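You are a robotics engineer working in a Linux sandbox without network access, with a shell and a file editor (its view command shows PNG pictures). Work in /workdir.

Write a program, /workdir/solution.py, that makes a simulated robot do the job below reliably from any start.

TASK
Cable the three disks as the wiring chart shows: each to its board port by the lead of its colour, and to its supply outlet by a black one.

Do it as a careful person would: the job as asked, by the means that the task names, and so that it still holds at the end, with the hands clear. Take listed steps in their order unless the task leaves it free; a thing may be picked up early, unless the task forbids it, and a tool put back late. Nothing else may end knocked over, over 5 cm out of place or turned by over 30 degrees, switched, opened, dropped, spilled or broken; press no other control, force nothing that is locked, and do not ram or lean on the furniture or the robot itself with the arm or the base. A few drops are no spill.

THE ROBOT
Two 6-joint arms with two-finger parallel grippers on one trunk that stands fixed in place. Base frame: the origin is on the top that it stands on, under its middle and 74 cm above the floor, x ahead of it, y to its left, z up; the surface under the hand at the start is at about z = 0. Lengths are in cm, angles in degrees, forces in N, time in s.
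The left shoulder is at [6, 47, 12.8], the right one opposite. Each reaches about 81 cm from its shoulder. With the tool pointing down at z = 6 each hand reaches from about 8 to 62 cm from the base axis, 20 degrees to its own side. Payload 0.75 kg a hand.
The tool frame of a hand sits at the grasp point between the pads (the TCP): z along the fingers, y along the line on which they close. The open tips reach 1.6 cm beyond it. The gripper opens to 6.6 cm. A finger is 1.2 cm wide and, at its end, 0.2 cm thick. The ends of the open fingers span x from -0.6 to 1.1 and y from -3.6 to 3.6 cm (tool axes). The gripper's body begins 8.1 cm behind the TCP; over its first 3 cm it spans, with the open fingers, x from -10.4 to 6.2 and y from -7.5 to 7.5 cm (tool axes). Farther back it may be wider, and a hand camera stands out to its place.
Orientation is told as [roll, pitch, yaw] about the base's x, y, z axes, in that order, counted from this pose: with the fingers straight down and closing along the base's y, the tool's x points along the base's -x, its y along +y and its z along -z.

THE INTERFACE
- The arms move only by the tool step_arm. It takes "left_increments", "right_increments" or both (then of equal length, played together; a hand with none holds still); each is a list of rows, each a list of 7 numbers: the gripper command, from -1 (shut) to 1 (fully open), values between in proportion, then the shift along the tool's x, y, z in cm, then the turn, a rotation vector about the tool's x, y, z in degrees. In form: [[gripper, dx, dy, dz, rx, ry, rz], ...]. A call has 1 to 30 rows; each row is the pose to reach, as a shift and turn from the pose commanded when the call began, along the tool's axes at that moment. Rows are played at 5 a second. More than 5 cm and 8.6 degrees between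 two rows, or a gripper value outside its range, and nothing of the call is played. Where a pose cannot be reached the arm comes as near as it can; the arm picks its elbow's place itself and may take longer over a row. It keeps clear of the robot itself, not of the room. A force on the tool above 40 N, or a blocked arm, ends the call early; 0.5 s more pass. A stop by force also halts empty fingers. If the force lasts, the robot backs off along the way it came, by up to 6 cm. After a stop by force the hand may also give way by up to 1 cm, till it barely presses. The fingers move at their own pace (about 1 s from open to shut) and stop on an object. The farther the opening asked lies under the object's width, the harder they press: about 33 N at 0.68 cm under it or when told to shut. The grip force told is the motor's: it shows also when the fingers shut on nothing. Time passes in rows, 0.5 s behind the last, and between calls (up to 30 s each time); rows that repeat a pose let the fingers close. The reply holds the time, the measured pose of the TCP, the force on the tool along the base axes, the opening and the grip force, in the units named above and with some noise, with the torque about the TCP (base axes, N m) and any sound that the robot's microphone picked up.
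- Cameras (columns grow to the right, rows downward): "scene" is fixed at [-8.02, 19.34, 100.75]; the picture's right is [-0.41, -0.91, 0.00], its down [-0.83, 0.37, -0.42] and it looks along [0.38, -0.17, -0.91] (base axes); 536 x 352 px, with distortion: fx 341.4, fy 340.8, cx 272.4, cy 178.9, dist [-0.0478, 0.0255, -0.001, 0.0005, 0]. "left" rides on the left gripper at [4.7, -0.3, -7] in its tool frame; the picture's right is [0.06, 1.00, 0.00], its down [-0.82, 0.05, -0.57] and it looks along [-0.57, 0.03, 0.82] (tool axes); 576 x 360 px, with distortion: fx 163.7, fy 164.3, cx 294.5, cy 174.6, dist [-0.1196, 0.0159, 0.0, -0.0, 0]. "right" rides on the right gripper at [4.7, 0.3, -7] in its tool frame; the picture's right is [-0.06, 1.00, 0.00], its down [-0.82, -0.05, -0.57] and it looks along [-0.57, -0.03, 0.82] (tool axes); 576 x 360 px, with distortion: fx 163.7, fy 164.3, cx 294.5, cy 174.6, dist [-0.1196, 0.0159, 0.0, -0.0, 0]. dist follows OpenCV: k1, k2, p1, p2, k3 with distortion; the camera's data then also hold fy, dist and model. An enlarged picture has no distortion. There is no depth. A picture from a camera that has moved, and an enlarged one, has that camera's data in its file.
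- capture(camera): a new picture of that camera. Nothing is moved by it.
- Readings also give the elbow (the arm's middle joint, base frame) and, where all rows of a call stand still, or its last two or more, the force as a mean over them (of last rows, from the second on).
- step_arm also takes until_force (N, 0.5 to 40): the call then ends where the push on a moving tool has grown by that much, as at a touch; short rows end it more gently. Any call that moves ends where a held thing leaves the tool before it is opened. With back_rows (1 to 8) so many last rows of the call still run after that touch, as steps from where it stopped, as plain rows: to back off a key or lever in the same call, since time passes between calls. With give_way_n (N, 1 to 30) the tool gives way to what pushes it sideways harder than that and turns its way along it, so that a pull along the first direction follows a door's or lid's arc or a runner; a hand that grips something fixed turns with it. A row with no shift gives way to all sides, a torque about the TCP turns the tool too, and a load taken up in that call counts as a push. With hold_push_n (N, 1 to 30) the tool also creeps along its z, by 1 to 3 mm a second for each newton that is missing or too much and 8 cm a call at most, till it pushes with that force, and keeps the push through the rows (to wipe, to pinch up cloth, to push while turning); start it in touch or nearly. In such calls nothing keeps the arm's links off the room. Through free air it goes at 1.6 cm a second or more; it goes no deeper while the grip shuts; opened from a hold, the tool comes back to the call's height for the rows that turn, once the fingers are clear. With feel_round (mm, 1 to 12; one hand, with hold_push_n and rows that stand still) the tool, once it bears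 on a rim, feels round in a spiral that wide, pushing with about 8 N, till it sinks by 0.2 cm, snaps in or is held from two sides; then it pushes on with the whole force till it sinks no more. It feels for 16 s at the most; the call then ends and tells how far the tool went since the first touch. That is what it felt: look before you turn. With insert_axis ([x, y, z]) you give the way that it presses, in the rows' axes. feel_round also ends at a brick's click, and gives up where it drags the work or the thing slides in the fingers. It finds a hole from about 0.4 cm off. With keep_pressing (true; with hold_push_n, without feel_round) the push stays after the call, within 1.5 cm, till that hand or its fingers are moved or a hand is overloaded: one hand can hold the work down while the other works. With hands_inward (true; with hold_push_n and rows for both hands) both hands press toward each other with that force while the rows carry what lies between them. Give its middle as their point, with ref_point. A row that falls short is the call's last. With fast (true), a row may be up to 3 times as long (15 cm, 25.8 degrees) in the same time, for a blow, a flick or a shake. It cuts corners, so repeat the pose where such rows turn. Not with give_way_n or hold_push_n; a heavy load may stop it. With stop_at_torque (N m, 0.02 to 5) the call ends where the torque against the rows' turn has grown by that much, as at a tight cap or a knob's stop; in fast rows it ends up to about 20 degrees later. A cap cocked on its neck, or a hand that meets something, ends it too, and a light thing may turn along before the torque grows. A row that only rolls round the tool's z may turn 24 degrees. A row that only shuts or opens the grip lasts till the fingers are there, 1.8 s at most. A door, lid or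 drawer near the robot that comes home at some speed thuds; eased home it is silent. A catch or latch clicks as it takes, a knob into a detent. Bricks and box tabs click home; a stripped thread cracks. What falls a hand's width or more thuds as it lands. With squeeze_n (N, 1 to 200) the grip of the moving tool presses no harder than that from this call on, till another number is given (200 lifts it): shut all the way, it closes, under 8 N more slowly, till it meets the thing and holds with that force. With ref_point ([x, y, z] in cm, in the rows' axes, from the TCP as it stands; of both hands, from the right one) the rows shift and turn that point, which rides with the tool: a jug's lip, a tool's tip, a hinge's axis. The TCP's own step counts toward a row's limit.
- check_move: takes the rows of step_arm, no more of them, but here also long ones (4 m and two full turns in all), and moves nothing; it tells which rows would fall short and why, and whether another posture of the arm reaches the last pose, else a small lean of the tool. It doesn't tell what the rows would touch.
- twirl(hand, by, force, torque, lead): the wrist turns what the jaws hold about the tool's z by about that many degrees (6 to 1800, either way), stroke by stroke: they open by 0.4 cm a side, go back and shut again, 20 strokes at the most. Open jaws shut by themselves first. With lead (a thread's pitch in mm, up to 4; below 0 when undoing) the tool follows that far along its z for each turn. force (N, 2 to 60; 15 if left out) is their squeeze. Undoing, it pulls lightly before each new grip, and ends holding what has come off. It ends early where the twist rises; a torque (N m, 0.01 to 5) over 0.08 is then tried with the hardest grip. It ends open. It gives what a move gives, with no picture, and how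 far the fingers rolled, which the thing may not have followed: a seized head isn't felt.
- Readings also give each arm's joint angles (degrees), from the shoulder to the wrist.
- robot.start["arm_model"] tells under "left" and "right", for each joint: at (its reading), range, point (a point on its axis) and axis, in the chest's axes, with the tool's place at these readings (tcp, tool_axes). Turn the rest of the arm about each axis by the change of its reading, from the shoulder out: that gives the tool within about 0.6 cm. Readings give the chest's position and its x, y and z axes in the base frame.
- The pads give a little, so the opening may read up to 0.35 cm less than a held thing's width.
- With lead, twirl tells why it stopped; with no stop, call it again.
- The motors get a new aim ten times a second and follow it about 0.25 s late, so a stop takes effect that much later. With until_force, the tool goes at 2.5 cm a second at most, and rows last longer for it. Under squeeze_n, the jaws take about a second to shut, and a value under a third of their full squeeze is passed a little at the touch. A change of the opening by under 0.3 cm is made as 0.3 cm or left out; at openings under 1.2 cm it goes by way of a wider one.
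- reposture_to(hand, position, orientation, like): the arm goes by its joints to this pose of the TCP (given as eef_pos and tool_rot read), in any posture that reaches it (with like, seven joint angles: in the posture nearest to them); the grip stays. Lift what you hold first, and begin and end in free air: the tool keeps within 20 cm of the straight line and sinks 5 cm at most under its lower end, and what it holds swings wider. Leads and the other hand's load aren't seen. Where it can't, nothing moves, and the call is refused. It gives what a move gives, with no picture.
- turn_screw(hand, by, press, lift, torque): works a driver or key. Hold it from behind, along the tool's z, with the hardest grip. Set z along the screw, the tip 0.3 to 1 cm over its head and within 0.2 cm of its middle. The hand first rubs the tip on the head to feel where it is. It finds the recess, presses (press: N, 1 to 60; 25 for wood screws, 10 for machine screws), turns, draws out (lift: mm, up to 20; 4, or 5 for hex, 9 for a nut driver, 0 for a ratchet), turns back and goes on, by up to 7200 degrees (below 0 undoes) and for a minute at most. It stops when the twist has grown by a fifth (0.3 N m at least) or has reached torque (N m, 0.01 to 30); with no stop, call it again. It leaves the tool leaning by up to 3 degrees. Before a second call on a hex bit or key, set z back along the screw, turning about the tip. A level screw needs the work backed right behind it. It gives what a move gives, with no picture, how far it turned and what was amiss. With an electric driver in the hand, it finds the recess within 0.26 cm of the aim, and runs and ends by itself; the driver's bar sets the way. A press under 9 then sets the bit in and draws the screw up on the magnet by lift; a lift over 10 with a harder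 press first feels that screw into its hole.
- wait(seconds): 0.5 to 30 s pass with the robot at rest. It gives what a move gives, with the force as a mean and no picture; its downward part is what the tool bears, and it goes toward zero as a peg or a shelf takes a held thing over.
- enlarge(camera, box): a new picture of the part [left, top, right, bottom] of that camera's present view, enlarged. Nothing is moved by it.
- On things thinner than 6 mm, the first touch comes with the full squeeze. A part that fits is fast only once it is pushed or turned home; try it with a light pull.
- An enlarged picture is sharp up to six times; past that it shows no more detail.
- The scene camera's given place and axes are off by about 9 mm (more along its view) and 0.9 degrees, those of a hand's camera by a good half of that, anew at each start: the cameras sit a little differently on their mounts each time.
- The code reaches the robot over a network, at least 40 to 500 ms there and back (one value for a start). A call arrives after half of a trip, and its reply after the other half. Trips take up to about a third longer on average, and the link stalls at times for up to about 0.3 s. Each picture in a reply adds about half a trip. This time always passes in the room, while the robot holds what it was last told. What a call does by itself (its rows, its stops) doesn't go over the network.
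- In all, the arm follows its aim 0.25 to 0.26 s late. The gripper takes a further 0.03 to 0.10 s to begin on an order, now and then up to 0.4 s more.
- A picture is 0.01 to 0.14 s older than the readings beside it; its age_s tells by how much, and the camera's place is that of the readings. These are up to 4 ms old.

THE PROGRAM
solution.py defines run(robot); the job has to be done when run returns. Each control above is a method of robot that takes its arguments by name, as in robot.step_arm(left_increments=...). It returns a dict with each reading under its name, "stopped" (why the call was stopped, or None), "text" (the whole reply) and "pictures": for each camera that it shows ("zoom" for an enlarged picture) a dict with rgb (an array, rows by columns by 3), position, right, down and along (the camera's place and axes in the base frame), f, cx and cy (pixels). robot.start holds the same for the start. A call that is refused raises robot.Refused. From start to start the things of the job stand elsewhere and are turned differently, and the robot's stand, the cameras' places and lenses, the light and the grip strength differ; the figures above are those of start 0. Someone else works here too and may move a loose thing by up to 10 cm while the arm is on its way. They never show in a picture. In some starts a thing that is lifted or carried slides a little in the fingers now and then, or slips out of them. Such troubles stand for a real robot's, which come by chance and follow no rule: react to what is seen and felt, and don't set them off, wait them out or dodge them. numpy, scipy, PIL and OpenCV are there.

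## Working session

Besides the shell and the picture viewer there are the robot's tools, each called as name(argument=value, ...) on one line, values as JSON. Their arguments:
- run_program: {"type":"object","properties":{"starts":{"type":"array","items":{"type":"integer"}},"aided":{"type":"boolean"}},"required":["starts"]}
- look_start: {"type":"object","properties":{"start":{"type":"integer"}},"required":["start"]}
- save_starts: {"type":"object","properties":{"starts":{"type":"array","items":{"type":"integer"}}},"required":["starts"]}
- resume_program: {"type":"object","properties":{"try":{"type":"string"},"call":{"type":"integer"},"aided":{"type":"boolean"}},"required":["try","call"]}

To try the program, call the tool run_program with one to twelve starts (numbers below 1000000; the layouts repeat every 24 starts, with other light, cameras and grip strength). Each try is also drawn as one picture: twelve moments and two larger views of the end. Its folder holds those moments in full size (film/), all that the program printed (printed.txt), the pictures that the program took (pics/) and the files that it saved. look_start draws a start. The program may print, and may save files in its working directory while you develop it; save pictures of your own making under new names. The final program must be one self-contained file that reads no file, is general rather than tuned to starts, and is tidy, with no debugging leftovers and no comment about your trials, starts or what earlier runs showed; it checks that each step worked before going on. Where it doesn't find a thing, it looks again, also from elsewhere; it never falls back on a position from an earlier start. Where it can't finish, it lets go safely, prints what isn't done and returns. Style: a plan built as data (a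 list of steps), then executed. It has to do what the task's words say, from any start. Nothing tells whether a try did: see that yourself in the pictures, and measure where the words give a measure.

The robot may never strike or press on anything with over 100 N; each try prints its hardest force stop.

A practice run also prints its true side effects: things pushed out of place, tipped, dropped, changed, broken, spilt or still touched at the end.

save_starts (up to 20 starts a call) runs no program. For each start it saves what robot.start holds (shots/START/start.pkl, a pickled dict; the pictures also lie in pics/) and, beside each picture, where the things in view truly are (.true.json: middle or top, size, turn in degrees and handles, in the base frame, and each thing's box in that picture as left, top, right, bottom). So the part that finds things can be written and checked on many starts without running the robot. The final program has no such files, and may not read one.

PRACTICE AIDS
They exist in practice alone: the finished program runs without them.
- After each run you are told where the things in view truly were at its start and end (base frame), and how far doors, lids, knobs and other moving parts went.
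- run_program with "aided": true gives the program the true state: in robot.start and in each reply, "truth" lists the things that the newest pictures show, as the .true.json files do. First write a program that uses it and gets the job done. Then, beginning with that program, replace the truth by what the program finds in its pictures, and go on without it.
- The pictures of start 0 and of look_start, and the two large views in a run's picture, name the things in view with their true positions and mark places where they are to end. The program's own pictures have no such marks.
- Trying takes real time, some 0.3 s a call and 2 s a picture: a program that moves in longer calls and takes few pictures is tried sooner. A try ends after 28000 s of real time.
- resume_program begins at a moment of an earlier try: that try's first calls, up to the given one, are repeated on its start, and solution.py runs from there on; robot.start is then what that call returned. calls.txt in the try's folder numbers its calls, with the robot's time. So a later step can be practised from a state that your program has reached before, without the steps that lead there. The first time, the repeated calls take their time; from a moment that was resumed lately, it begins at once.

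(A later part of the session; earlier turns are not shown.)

View /workdir/v/a.png

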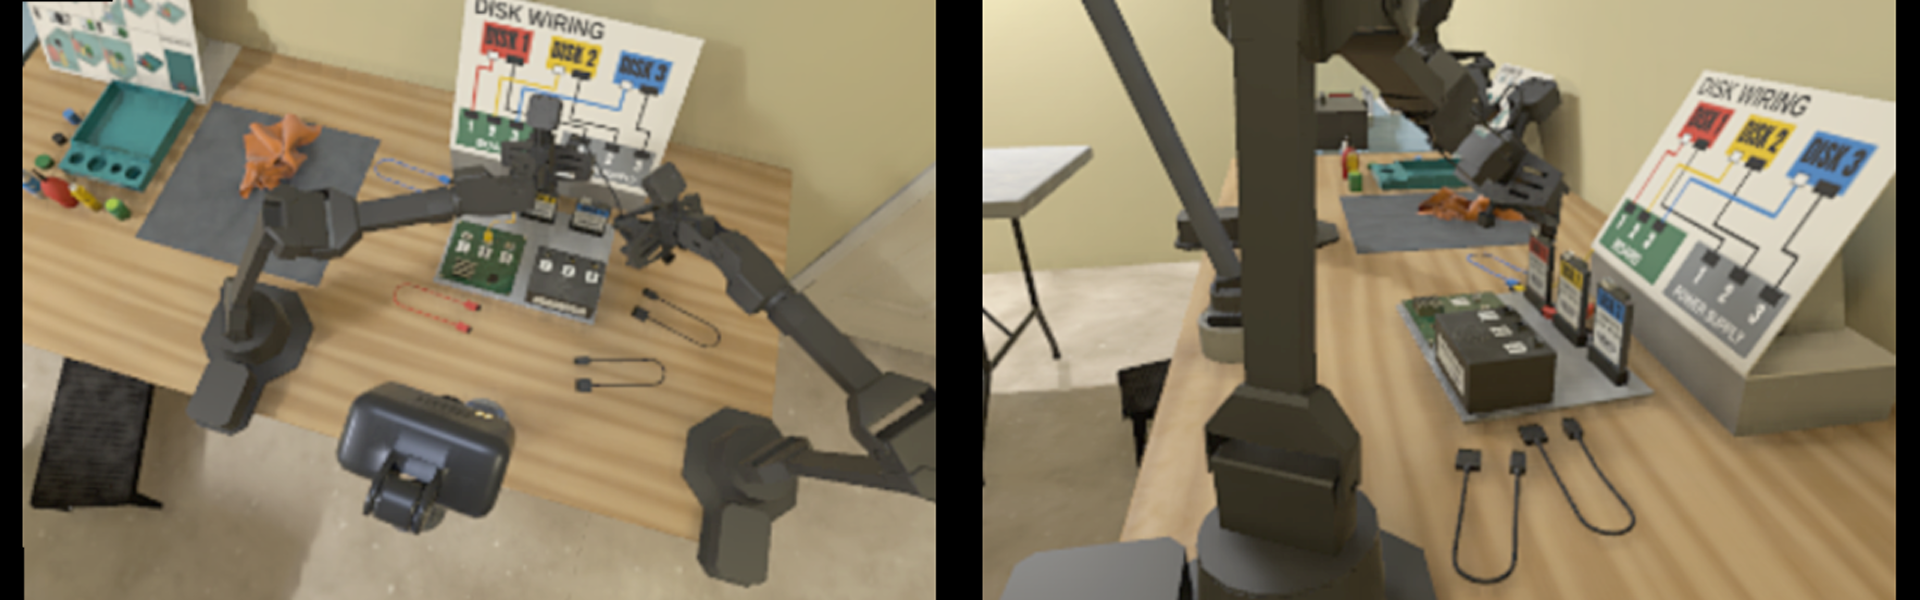

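```bash
cd /workdir && ls && wc -l src/*.py && cat build.sh xc.py x8.py xlib.py lg.sh ed.py
```

```text
__pycache__
armfit.py
ba0.py
ba1.pkl
ba1.py
ba2.pkl
ba2.py
build.sh
cal_all.pkl
dev.py
e1.py
e2.py
e3.py
e4.py
e5.py
e6.py
ed.py
ff.py
geo.py
layouts.pkl
lg.sh
lib0.py
mont.py
pics
runs
shots
sim.py
solution.py
src
src_024
start0
t1.py
t10.py
t11.py
t12.py
t13.py
t14.py
t2.py
t3.py
t4.py
t5.py
t6.py
t7.py
t8.py
t9.py
traym.py
v
vw.py
x1.py
x2.py
x3.py
x4.py
x5.py
x6.py
x7.py
x8.py
xc.py
xlib.py
   170 src/10_geometry.py
   188 src/20_picture.py
    90 src/30_tray.py
   191 src/40_plug.py
    64 src/45_chart.py
   188 src/50_arm.py
   138 src/55_room.py
   150 src/60_body.py
   120 src/65_survey.py
   113 src/70_lead.py
   336 src/75_taking.py
   179 src/80_plugging.py
    69 src/90_plan.py
   108 src/95_job.py
  2104 total
#!/bin/sh
# build.sh [experiment.py]: concatenates the sources (and an experiment that overrides run) to solution.py
cd /workdir; cat src/[0-9][0-9]_*.py "$@" > solution.py; python3 -m py_compile solution.py
CAP=700; KEYS=ORDER[:2]
class Enough(BaseException): pass
_fit=fit_lead
def fit_lead(body,key):
    if NOW[0]<CAP and key in KEYS: _fit(body,key)
_c2=Body.call
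def call(self,control,**a):
    if NOW[0]>CAP+150: raise Enough
    return _c2(self,control,**a)
Body.call=call
JOB = [(survey,), *((fit_lead, key) for key in ORDER), (inspect,), (clear_hands,)]
_r2=run
def run(robot):
    try: _r2(robot)
    except Enough: print('ENOUGH')


import pickle,time,os
np.set_printoptions(precision=2,suppress=True,linewidth=200)
LOG=[]; TAG=['']; NOW=[0.0]; BODY=[None]; T0=time.time()
U6=np.array([1,1,1,DEG,DEG,DEG])
def clock(): return f't={NOW[0]:.0f} real={time.time()-T0:.0f} cpu={time.process_time():.0f}'
_call=Body.call
def call(self,control,**a):
    BODY[0]=self; r=_call(self,control,**a); NOW[0]=r.get('t',NOW[0]); self.last=r
    if 'heard' in r['text'] or 'thud' in r['text']: print('   SOUND',[l for l in r['text'].split('\n') if 'heard' in l or 'thud' in l or 'sound' in l],NOW[0])
    return r
Body.call=call
_look=Body.look
def look(self,arm,*a,**k):
    p=_look(self,arm,*a,**k)
    LOG.append(dict(side=arm.side,reading=arm.reading,joints=arm.joints,width=arm.width,camera=p.camera,hand=arm.hand,t=NOW[0],
        data=dict(png=cv2.imencode('.png',np.asarray(p.rgb,np.uint8))[1],f=p.f,cx=p.centre[0],cy=p.centre[1]),covered=np.packbits(p.covered),tag=TAG[0],truth=self.last.get('truth')))
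    p.e=LOG[-1]; return p
Body.look=look
LAY=[None]
def dump(body,name='log.pkl'):
    pickle.dump(dict(log=LOG,tray=body.room.tray,chart=body.room.chart,layout=LAY[0],arms={a.side:dict(offsets=a.offsets,bend=a.bend,mount=a.mount,given=a.given_mount) for a in body.arms}),open(name,'wb'))
def note(*a): print('  ',*[round(float(x),2) if isinstance(x,(float,np.floating)) else x for x in a])
_refit=refit_plug
def refit_plug(picture,colour,kind,guess,spread,error):
    r=_refit(picture,colour,kind,guess,spread,error); picture.e.update(kind=kind.name,sunk=len(kind.outlines)==1,guess=guess,place=r[0],share=r[1],colour=colour); return r
_scan=scan_table
def scan_table(body,*a):
    TAG[0]='scan'; _scan(body,*a)
    note('SCAN',clock(),[(p.colour[:3]+p.kind.name[0],round(p.score,2),*middle_of(p.place)[:2].round().tolist()) for p in body.plugs])
    if LAY[0] is None:
        LAY[0]=(body.room.tray,body.room.chart,[(p.score,p.colour,p.kind.name,p.place) for p in body.plugs]); note('TRAY',body.room.tray[:3,3],yaw_of(body.room.tray)/DEG)
_run=run
def run(robot):
    try: _run(robot)
    finally: print('END',clock()); dump(BODY[0])
#!/bin/sh
# condensed log
grep -vE "^   (close in|err|at grasp|socket|hanging|meeting|handing|pull)|^(left|right)_|^Not done|stands out .*|INSPECT" runs/$1/printed.txt | sed -E 's/ real=.*//; s/\[ ?[-0-9. ]+\] \[[-0-9. ]+\]$/&/' | awk '/^   push/{split($0,a,"["); n=split(a[2],b," "); printf "  p%s:%s,%s,%s",$2,b[1],b[2],b[3]; next} /^   SOUND/{printf " %s",$0; next} /^   spot/{printf "\n%s",$0; next} {printf "\n%s",substr($0,1,200)}' | tr -s ' '
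def sub(f,a,b):
    f='/workdir/src/'+f+'.py' if not f.endswith('.py') else f
    s=open(f).read(); assert s.count(a)>=1,(f,a); open(f,'w').write(s.replace(a,b))
def cut(f,a,b,new):
    f='/workdir/src/'+f+'.py' if not f.endswith('.py') else f
    s=open(f).read(); i=s.index(a); j=s.index(b,i+1) if b else len(s); open(f,'w').write(s[:i]+new+s[j:])
```

```bash
cd /workdir && cat src/10_geometry.py src/20_picture.py src/30_tray.py
```

```text
"""Cable three disks to their board ports and supply outlets, as the wiring chart shows.

Lengths are in cm, angles in radians unless a name or a comment says otherwise.
Poses are 4 x 4 matrices.
"""
import collections
import copy
import itertools
import math

import cv2
import numpy as np
from scipy import ndimage
from scipy.optimize import least_squares
from scipy.spatial.transform import Rotation

DEG = math.pi / 180
UP = np.array([0.0, 0.0, 1.0])


class Trouble(Exception):
    """A step did not work."""


def attempt(action, *arguments):
    """Tells whether an action went through without trouble."""
    try:
        action(*arguments)
    except Trouble as trouble:
        print(f"{action.__name__}: {trouble}")
        return False
    return True


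# ---------------------------------------------------------------- geometry

def unit(v):
    v = np.asarray(v, float)
    return v / np.linalg.norm(v)


def pose(position=(0, 0, 0), rotation=None):
    T = np.eye(4)
    T[:3, 3] = position
    if rotation is not None:
        T[:3, :3] = rotation
    return T


def inverse(T):
    return pose(-T[:3, :3].T @ T[:3, 3], T[:3, :3].T)


def apply(T, points):
    return np.asarray(points, float) @ T[:3, :3].T + T[:3, 3]


def shifted(T, shift):
    return pose(T[:3, 3] + shift, T[:3, :3])


def rot_in_plane(a, i, j):
    R = np.zeros(np.shape(a) + (3, 3))
    R[..., i, i] = R[..., j, j] = np.cos(a)
    R[..., j, i], R[..., i, j], R[..., 3 - i - j, 3 - i - j] = np.sin(a), -np.sin(a), 1.0
    return R


def rot_y(a):
    return rot_in_plane(a, 2, 0)


def rot_z(a):
    return rot_in_plane(a, 0, 1)


def pointing(azimuth, pitch):
    """Axes whose z points down, swung up by pitch toward the azimuth, with y level."""
    return rot_z(azimuth) @ rot_y(math.pi - pitch)


def rot(vector):
    return cv2.Rodrigues(np.asarray(vector, float))[0]


def rotvec(R):
    return Rotation.from_matrix(R).as_rotvec()


def axes(z, y):
    """The rotation with this z axis whose y axis is nearest to y."""
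    z = unit(z)
    y = unit(np.asarray(y, float) - z * np.dot(y, z))
    return np.column_stack([np.cross(y, z), y, z])


def heading(a):
    return np.array([math.cos(a), math.sin(a), 0.0])


def yaw_of(T):
    return math.atan2(T[1, 0], T[0, 0])


def wrap(a, period=2 * math.pi):
    return (a + period / 2) % period - period / 2


def difference(A, B):
    """Shift and turn from A to B, along A's axes."""
    D = inverse(A) @ B
    return np.r_[D[:3, 3], rotvec(D[:3, :3])]


def motion(d):
    return pose(d[:3], rot(d[3:]))


def between(A, B, t):
    return A @ motion(difference(A, B) * t)


def gap(A, B):
    """Distance and angle between two poses."""
    d = difference(A, B)
    return np.linalg.norm(d[:3]), np.linalg.norm(d[3:])


# ---------------------------------------------------------------- kinematics

UPPER_ARM, FOREARM, HAND, CRANK = math.hypot(30, 6), 30.0, 20.0, math.atan2(6, 30)
JOINT_LOW = np.array([-175, -104, 2, -175, -105, -175]) * DEG
JOINT_HIGH = np.array([175, 70, 178, 175, 126, 175]) * DEG


class Chain:
    """The six joints of one arm. sign is 1 for the right arm and -1 for its mirror image."""

    def __init__(self, shoulder, sign):
        self.shoulder, self.sign = np.asarray(shoulder, float), sign

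    def links(self, q):
        """Elbow, wrist, TCP and tool axes for one set of joint angles or for rows of them."""
        q = np.transpose(q)
        swing = rot_z(self.sign * q[0])
        elbow = self.shoulder + (swing @ rot_y(q[1] + CRANK))[..., 2] * UPPER_ARM
        forearm = swing @ rot_y(q[1] + q[2])
        wrist = elbow + forearm[..., 2] * FOREARM
        R = forearm @ rot_z(self.sign * q[3]) @ rot_y(q[4]) @ rot_z(self.sign * q[5])
        return elbow, wrist, wrist + R[..., 2] * HAND, R

    def tool(self, q):
        return pose(*self.links(q)[2:])

    def solve(self, T):
        """The two sets of joint angles that give the tool this pose, or none."""
        d = T[:3, 3] - T[:3, 2] * HAND - self.shoulder
        c = (d @ d - UPPER_ARM ** 2 - FOREARM ** 2) / (2 * UPPER_ARM * FOREARM)
        if abs(c) > 1:
            return []
        bend, swing = math.acos(c), math.atan2(d[1], d[0])
        lean = math.atan2(math.hypot(d[0], d[1]), d[2]) - math.atan2(
            FOREARM * math.sin(bend), UPPER_ARM + FOREARM * c)
        M = (rot_z(swing) @ rot_y(lean + bend)).T @ T[:3, :3]
        return [np.array([self.sign * swing, lean - CRANK, bend + CRANK,
                          self.sign * math.atan2(k * M[1, 2], k * M[0, 2]),
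                          k * math.acos(min(1.0, max(-1.0, M[2, 2]))),
                          self.sign * math.atan2(k * M[2, 1], -k * M[2, 0])]) for k in (1, -1)]


# ---------------------------------------------------------------- pictures and edge models

class Picture:
    """An undistorted picture. camera is the pose of the axes right, down and along."""

    def __init__(self, data, camera):
        self.rgb, self.camera = data["rgb"], camera
        self.f, self.centre = data["f"], np.array([data["cx"], data["cy"]])
        self.size = np.array(self.rgb.shape[1::-1])
        self.root = np.sqrt(self.rgb.astype(np.float32))
        self.soft = cv2.GaussianBlur(self.root, (0, 0), 0.8)
        self.covered = np.zeros(self.rgb.shape[:2], np.uint8)

    def pixels(self, local):
        """Where points given in the camera's axes show."""
        return local[..., :2] / np.maximum(local[..., 2:], 1e-3) * self.f + self.centre

    def project(self, points):
        return self.pixels(apply(inverse(self.camera), points))

    def rays(self, pixels):
        xy = (np.asarray(pixels, float) - self.centre) / self.f
        return np.concatenate([xy, np.ones_like(xy[..., :1])], -1) @ self.camera[:3, :3].T

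    def on_level(self, pixels, z):
        rays, eye = self.rays(pixels), self.camera[:3, 3]
        return eye + rays * (z - eye[2]) / np.minimum(rays[..., 2:], -1e-6)

    def shows(self, pixels, border=3):
        inside = ((pixels > border) & (pixels < self.size - 1 - border)).all(-1)
        u, v = np.moveaxis(np.clip(pixels, 0, self.size - 1).astype(int), -1, 0)
        return inside & (self.covered[v, u] == 0)

    def cover(self, points):
        """Mark what lies within the outline of these points as hidden."""
        cv2.fillConvexPoly(self.covered, cv2.convexHull(self.project(points).round().astype(np.int32)), 1)

    def flat(self, image, plane, size, step):
        """The image as it lies on the xy plane of a pose, with that pose's origin in the middle."""
        x, y = ((np.arange(n) - (n - 1) / 2) * step for n in size)
        grid = np.stack(np.broadcast_arrays(x[None], y[:, None], 0.0), -1)
        pixels = self.project(apply(plane, grid))
        return sample(image, pixels), self.shows(pixels, 0)


def sample(image, pixels):
    u = np.clip(pixels, -1, 2000).astype(np.float32)
    return cv2.remap(image, u[..., 0], u[..., 1], cv2.INTER_LINEAR,
                     borderMode=cv2.BORDER_REPLICATE)


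def box_edges(box):
    x, y, z = box[:2], box[2:4], box[4:]
    return ([((x[0], b, c), (x[1], b, c)) for b in y for c in z]
            + [((a, y[0], c), (a, y[1], c)) for a in x for c in z]
            + [((a, b, z[0]), (a, b, z[1])) for a in x for b in y])


def outline(corners):
    return list(zip(corners, corners[1:] + corners[:1]))


def hidden_by(boxes, eye, points, shrink=0.03):
    """Which points lie behind one of the boxes (x0, x1, y0, y1, z0, z1), seen from eye."""
    boxes = np.asarray(boxes, float).reshape(-1, 6)
    d = (points - eye)[:, None]
    d = np.where(np.abs(d) < 1e-9, 1e-9, d)
    t0, t1 = (boxes[:, 0::2] + shrink - eye) / d, (boxes[:, 1::2] - shrink - eye) / d
    enter, leave = np.minimum(t0, t1).max(2), np.maximum(t0, t1).min(2)
    return ((enter < leave) & (enter < 1) & (leave > 0)).any(1)


class Shape:
    """Straight edges and the boxes that hide them. An edge may name a point on its brighter side."""

    def __init__(self):
        self.edges, self.bright, self.boxes = [], [], []

    def add(self, edges, bright=None):
        self.edges += edges
        self.bright += [(math.nan,) * 3 if bright is None else bright] * len(edges)

    def add_label(self, corners):
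        self.add(outline(corners), tuple(np.mean(corners, 0)))

    def add_box(self, box):
        self.boxes.append(box)
        self.add(box_edges(box))

    def marks(self, picture, place, spacing=7):
        """Points along the edges that show with the shape at place (camera's axes): each one's
        position in the shape, pixel, normal, whether that points to the brighter side, and edge."""
        edges = np.array(self.edges, float)
        ends = apply(place, edges)
        lengths = np.linalg.norm(ends[:, 1] - ends[:, 0], axis=1)
        depth = np.maximum(ends[..., 2].mean(1), 3.0)
        counts = np.clip(lengths * picture.f / depth / spacing, 2, 40).astype(int)
        index = np.repeat(np.arange(len(edges)), counts)
        t = np.concatenate([(np.arange(n) + 1) / (n + 1) for n in counts])[:, None]
        along = (edges[:, 1] - edges[:, 0])[index]
        points = edges[index, 0] + t * along
        local = apply(place, points)
        pixels = picture.pixels(local)
        tangent = picture.pixels(apply(place, points + 0.001 * along)) - pixels
        stretch = np.linalg.norm(tangent, axis=1) + 1e-12
        normals = tangent[:, ::-1] * (-1, 1) / stretch[:, None]
        keep = (local[:, 2] > 1.5) & picture.shows(pixels) & (stretch * 1000 > counts[index])
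        keep[keep] = ~hidden_by(self.boxes, inverse(place)[:3, 3], points[keep])
        bright = np.array(self.bright, float)[index]
        known = ~np.isnan(bright[:, 0])
        inward = picture.pixels(apply(place, points + 0.01 * np.nan_to_num(bright - points))) - pixels
        normals[(inward * normals).sum(1) < 0] *= -1
        return points[keep], pixels[keep], normals[keep], known[keep], index[keep]


def steps_across(picture, pixels, normals, known, reach):
    """The strength of the picture's step at offsets along each normal."""
    offsets = np.arange(-reach - 1, reach + 1.01, 0.5)
    line = pixels[:, None] + offsets[:, None] * normals[:, None]
    along = (normals[:, ::-1] * (-1, 1))[:, None]
    profile = sum(sample(picture.soft, line + k * along) for k in (-2, 0, 2)) / 3
    slope = profile[:, 2:] - profile[:, :-2]
    strength = np.where(known[:, None], slope.sum(2) / 1.73, np.linalg.norm(slope, axis=2))
    return offsets[1:-1], strength


def nearest_steps(offsets, strength, reach):
    """Offset and strength of the best step in each row, preferring near ones."""
    inner = strength[:, 1:-1]
    peaks = np.where((inner >= strength[:, 2:]) & (inner > strength[:, :-2]), inner, 0)
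    best = (peaks * np.exp(-0.85 * (offsets[1:-1] / reach) ** 2)).argmax(1)
    rows = np.arange(len(best))
    a, b, c = (strength[rows, best + k] for k in range(3))
    fine = np.clip(0.25 * (a - c) / np.minimum(a - 2 * b + c, -1e-6), -0.5, 0.5)
    return offsets[best + 1] + fine, peaks[rows, best]


def fit_shape(shape, views, guess, spread, reaches, weak=0.3):
    """Fit a shape's pose to its edges in views, a list of (picture, pose of its camera).

    spread holds the expected errors of the guess along and about the shape's axes. Returns the
    pose and the share of edge points that lie on a step."""
    T, share = guess, 0.0
    stiffness = np.diag(1 / np.square(spread))
    for reach in reaches:
        found = []
        for picture, camera in views:
            points, pixels, normals, known, _ = shape.marks(picture, inverse(camera) @ T)
            if len(points):
                offset, strength = nearest_steps(*steps_across(picture, pixels, normals, known, reach), reach)
                weight = np.clip(strength - weak, 0, 1) * np.where(known, 1.0, 0.5)
                found.append((picture, inverse(camera), points, pixels + offset[:, None] * normals, normals, weight))
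        if not found:
            return guess, 0.0
        scale = max(0.3 * reach, 0.7)
        for _ in range(4):
            H, g, hits = stiffness.copy(), stiffness @ difference(T, guess), []
            for picture, view, points, seen, normals, weight in found:
                place = view @ T
                local = apply(place, points)
                error = ((seen - picture.pixels(local)) * normals).sum(1)
                slope = np.c_[normals, -(normals * local[:, :2]).sum(1) / local[:, 2]]
                slope = slope * (picture.f / local[:, 2:]) @ place[:3, :3]
                J = np.c_[slope, np.cross(points, slope)]
                w = weight / (1 + (error / scale) ** 2) / (2.5 * scale) ** 2
                H += J.T @ (J * w[:, None])
                g += J.T @ (w * error)
                hits.append((np.abs(error) < 1.0) & (weight > 0))
            T = T @ motion(np.linalg.solve(H, g))
        share = float(np.concatenate(hits).mean())
    return T, share


def best_slide(shape, picture, place, reach):
    """The slide of the shape's image, in pixels, that lays its edges best on the picture's."""
    _, pixels, normals, known, _ = shape.marks(picture, place, 10)
    if not len(pixels):
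        return np.zeros(2), 0.0
    step = max(1, round(reach / 16))
    grey = cv2.GaussianBlur(picture.root.mean(2), (0, 0), 0.5 + 0.6 * step)
    slopes = np.dstack([cv2.Sobel(grey, cv2.CV_32F, *order) for order in ((1, 0), (0, 1))]) * step / 4
    k = np.arange(-reach, reach + 1, step, dtype=float)
    slides = np.stack(np.meshgrid(k, k), -1).reshape(-1, 2)
    across = np.einsum("psk,pk->ps", sample(slopes, pixels[:, None] + slides), normals)
    score = np.where(known[:, None], np.clip(across, -2, 2), np.minimum(np.abs(across), 1)).mean(0)
    return slides[score.argmax()], float(score.max())


# ---------------------------------------------------------------- the tray

# Tray frame: origin on the table under the row of board ports, x toward the disks, y to the left.
PLATE = (-11.06, 11.83, -16.47, 16.47, 0.0, 0.86)
BOARD = (-10.38, 3.58, 0.72, 15.70, 1.63, 1.79)
SUPPLY = (-10.35, -0.44, -15.67, -2.23, 0.86, 7.10)
HEAT_SINK = (-9.39, -5.8, 9.07, 13.0, 1.79, 3.24)
PORT_Y = (12.7, 8.2, 3.7)
OUTLET_Y = (-4.51, -9.01, -13.51)
DISK_Y = (10.5, 0.0, -10.5)
DISK_X, DISK_TOP = 8.89, 11.15


def level_rectangle(x0, x1, y0, y1, z):
    return [(x0, y0, z), (x0, y1, z), (x1, y1, z), (x1, y0, z)]


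def tray_shape():
    shape = Shape()
    for box in (PLATE, BOARD, SUPPLY):
        shape.add_box(box)
    shape.boxes.append(HEAT_SINK)
    for y in PORT_Y:
        shape.add_label(level_rectangle(-3.51, -1.27, y - 1.12, y + 1.12, BOARD[5]))
        shape.add_box((-0.43, 0.43, y - 0.9, y + 0.9, BOARD[5], 2.65))
    for y in OUTLET_Y:
        shape.add_label(level_rectangle(-5.41, -3.37, y - 1.01, y + 1.01, SUPPLY[5]))
        shape.boxes.append((-2.63, -1.47, y - 0.9, y + 0.9, SUPPLY[5], 7.96))
    for y in DISK_Y:
        shape.add_label([(8.41, y + side * 3.02, z) for side, z in ((-1, 3.14), (1, 3.14), (1, 10.71), (-1, 10.71))])
        shape.add_box((8.42, 9.36, y - 3.5, y + 3.5, 2.72, DISK_TOP))
        shape.add_box((8.13, 9.65, y - 3.8, y + 3.8, PLATE[5], 2.72))
        shape.add_box((8.46, 9.32, y + 0.9, y + 2.7, DISK_TOP, 11.99))
        shape.boxes.append((8.46, 9.32, y - 2.75, y - 0.05, DISK_TOP, 11.99))
    return shape


TRAY = tray_shape()


def tray_features(picture):
    """Brightness and greenness, each of about unit contrast."""
    red, green, blue = np.moveaxis(picture.soft, 2, 0)
    return np.dstack([picture.soft.mean(2) / 6, (green - np.maximum(red, blue * 0.95)) / 2.0])


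def top_template(box, labels, green, step):
    """How the top of the board or the supply looks from above, and the labels' places in it."""
    middle = np.array([box[0] + box[1], box[2] + box[3]]) / 2
    x, y = (middle[k] + np.arange(-n, n + 1) * step for k, n in enumerate(
        (round((box[1] - box[0] + 1.6) / 2 / step), round((box[3] - box[2] + 1.6) / 2 / step))))
    x, y = np.meshgrid(x, y)
    inside = (x > box[0]) & (x < box[1]) & (y > box[2]) & (y < box[3])
    template = np.dstack([np.where(inside, 0.0, 0.5), np.where(inside, green, 0.0)])
    for lx, ly in labels:
        template[(np.abs(x - lx) < 1.05) & (np.abs(y - ly) < 1.05)] = (1.2, 0.0)
    return template.astype(np.float32), middle


def find_tray(picture, middle):
    """The tray's pose from a picture that shows the board and the supply, and the fit's share."""
    step, size = 0.33, (130, 200)
    parts = [(BOARD, [(-2.4, y) for y in PORT_Y], 1.0), (SUPPLY, [(-4.4, y) for y in OUTLET_Y], 0.0)]
    templates = [top_template(*part, step) for part in parts]
    features, best = tray_features(picture), (-1.0,)
    for yaw in np.arange(-36, 37, 4) * DEG:
        maps = []
        for (box, _, _), (template, offset) in zip(parts, templates):
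            plane = pose((*middle, box[5]), rot_z(yaw)) @ pose((*offset, 0))
            flat, _ = picture.flat(features, plane, np.add(size, template.shape[1::-1]) - 1, step)
            flat += np.random.default_rng(0).normal(0, 0.03, flat.shape).astype(np.float32)
            maps.append(cv2.matchTemplate(flat, template, cv2.TM_CCOEFF_NORMED))
        total = maps[0] + cv2.dilate(maps[1], np.ones((11, 11), np.uint8))
        row, column = np.unravel_index(total.argmax(), total.shape)
        if total[row, column] > best[0]:
            near = np.full_like(total, -1)
            window = np.s_[max(row - 5, 0):row + 6, max(column - 5, 0):column + 6]
            near[window] = maps[1][window]
            cells = [(column, row), np.unravel_index(near.argmax(), near.shape)[::-1]]
            best = (total[row, column], [pose((*middle, 0), rot_z(yaw)) @ pose(
                (*((np.array(cell) - (np.array(size) - 1) / 2) * step), 0)) for cell in cells])
    points = [[(*label, box[5]) for label in labels] for box, labels, _ in parts]
    seen = picture.project(np.concatenate([apply(T, p) for T, p in zip(best[1], points)]))
    points, guess = np.concatenate(points), best[1][0]
    spread = np.array([2, 2, 1.5, 3 * DEG, 3 * DEG, 4 * DEG])
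    d = least_squares(lambda d: np.r_[(picture.project(apply(guess @ motion(d), points)) - seen).ravel() / 2,
                                      d / spread], np.zeros(6)).x
    return fit_shape(TRAY, [(picture, picture.camera)], guess @ motion(d), spread, (7, 6, 5, 4, 3, 2, 2))
```

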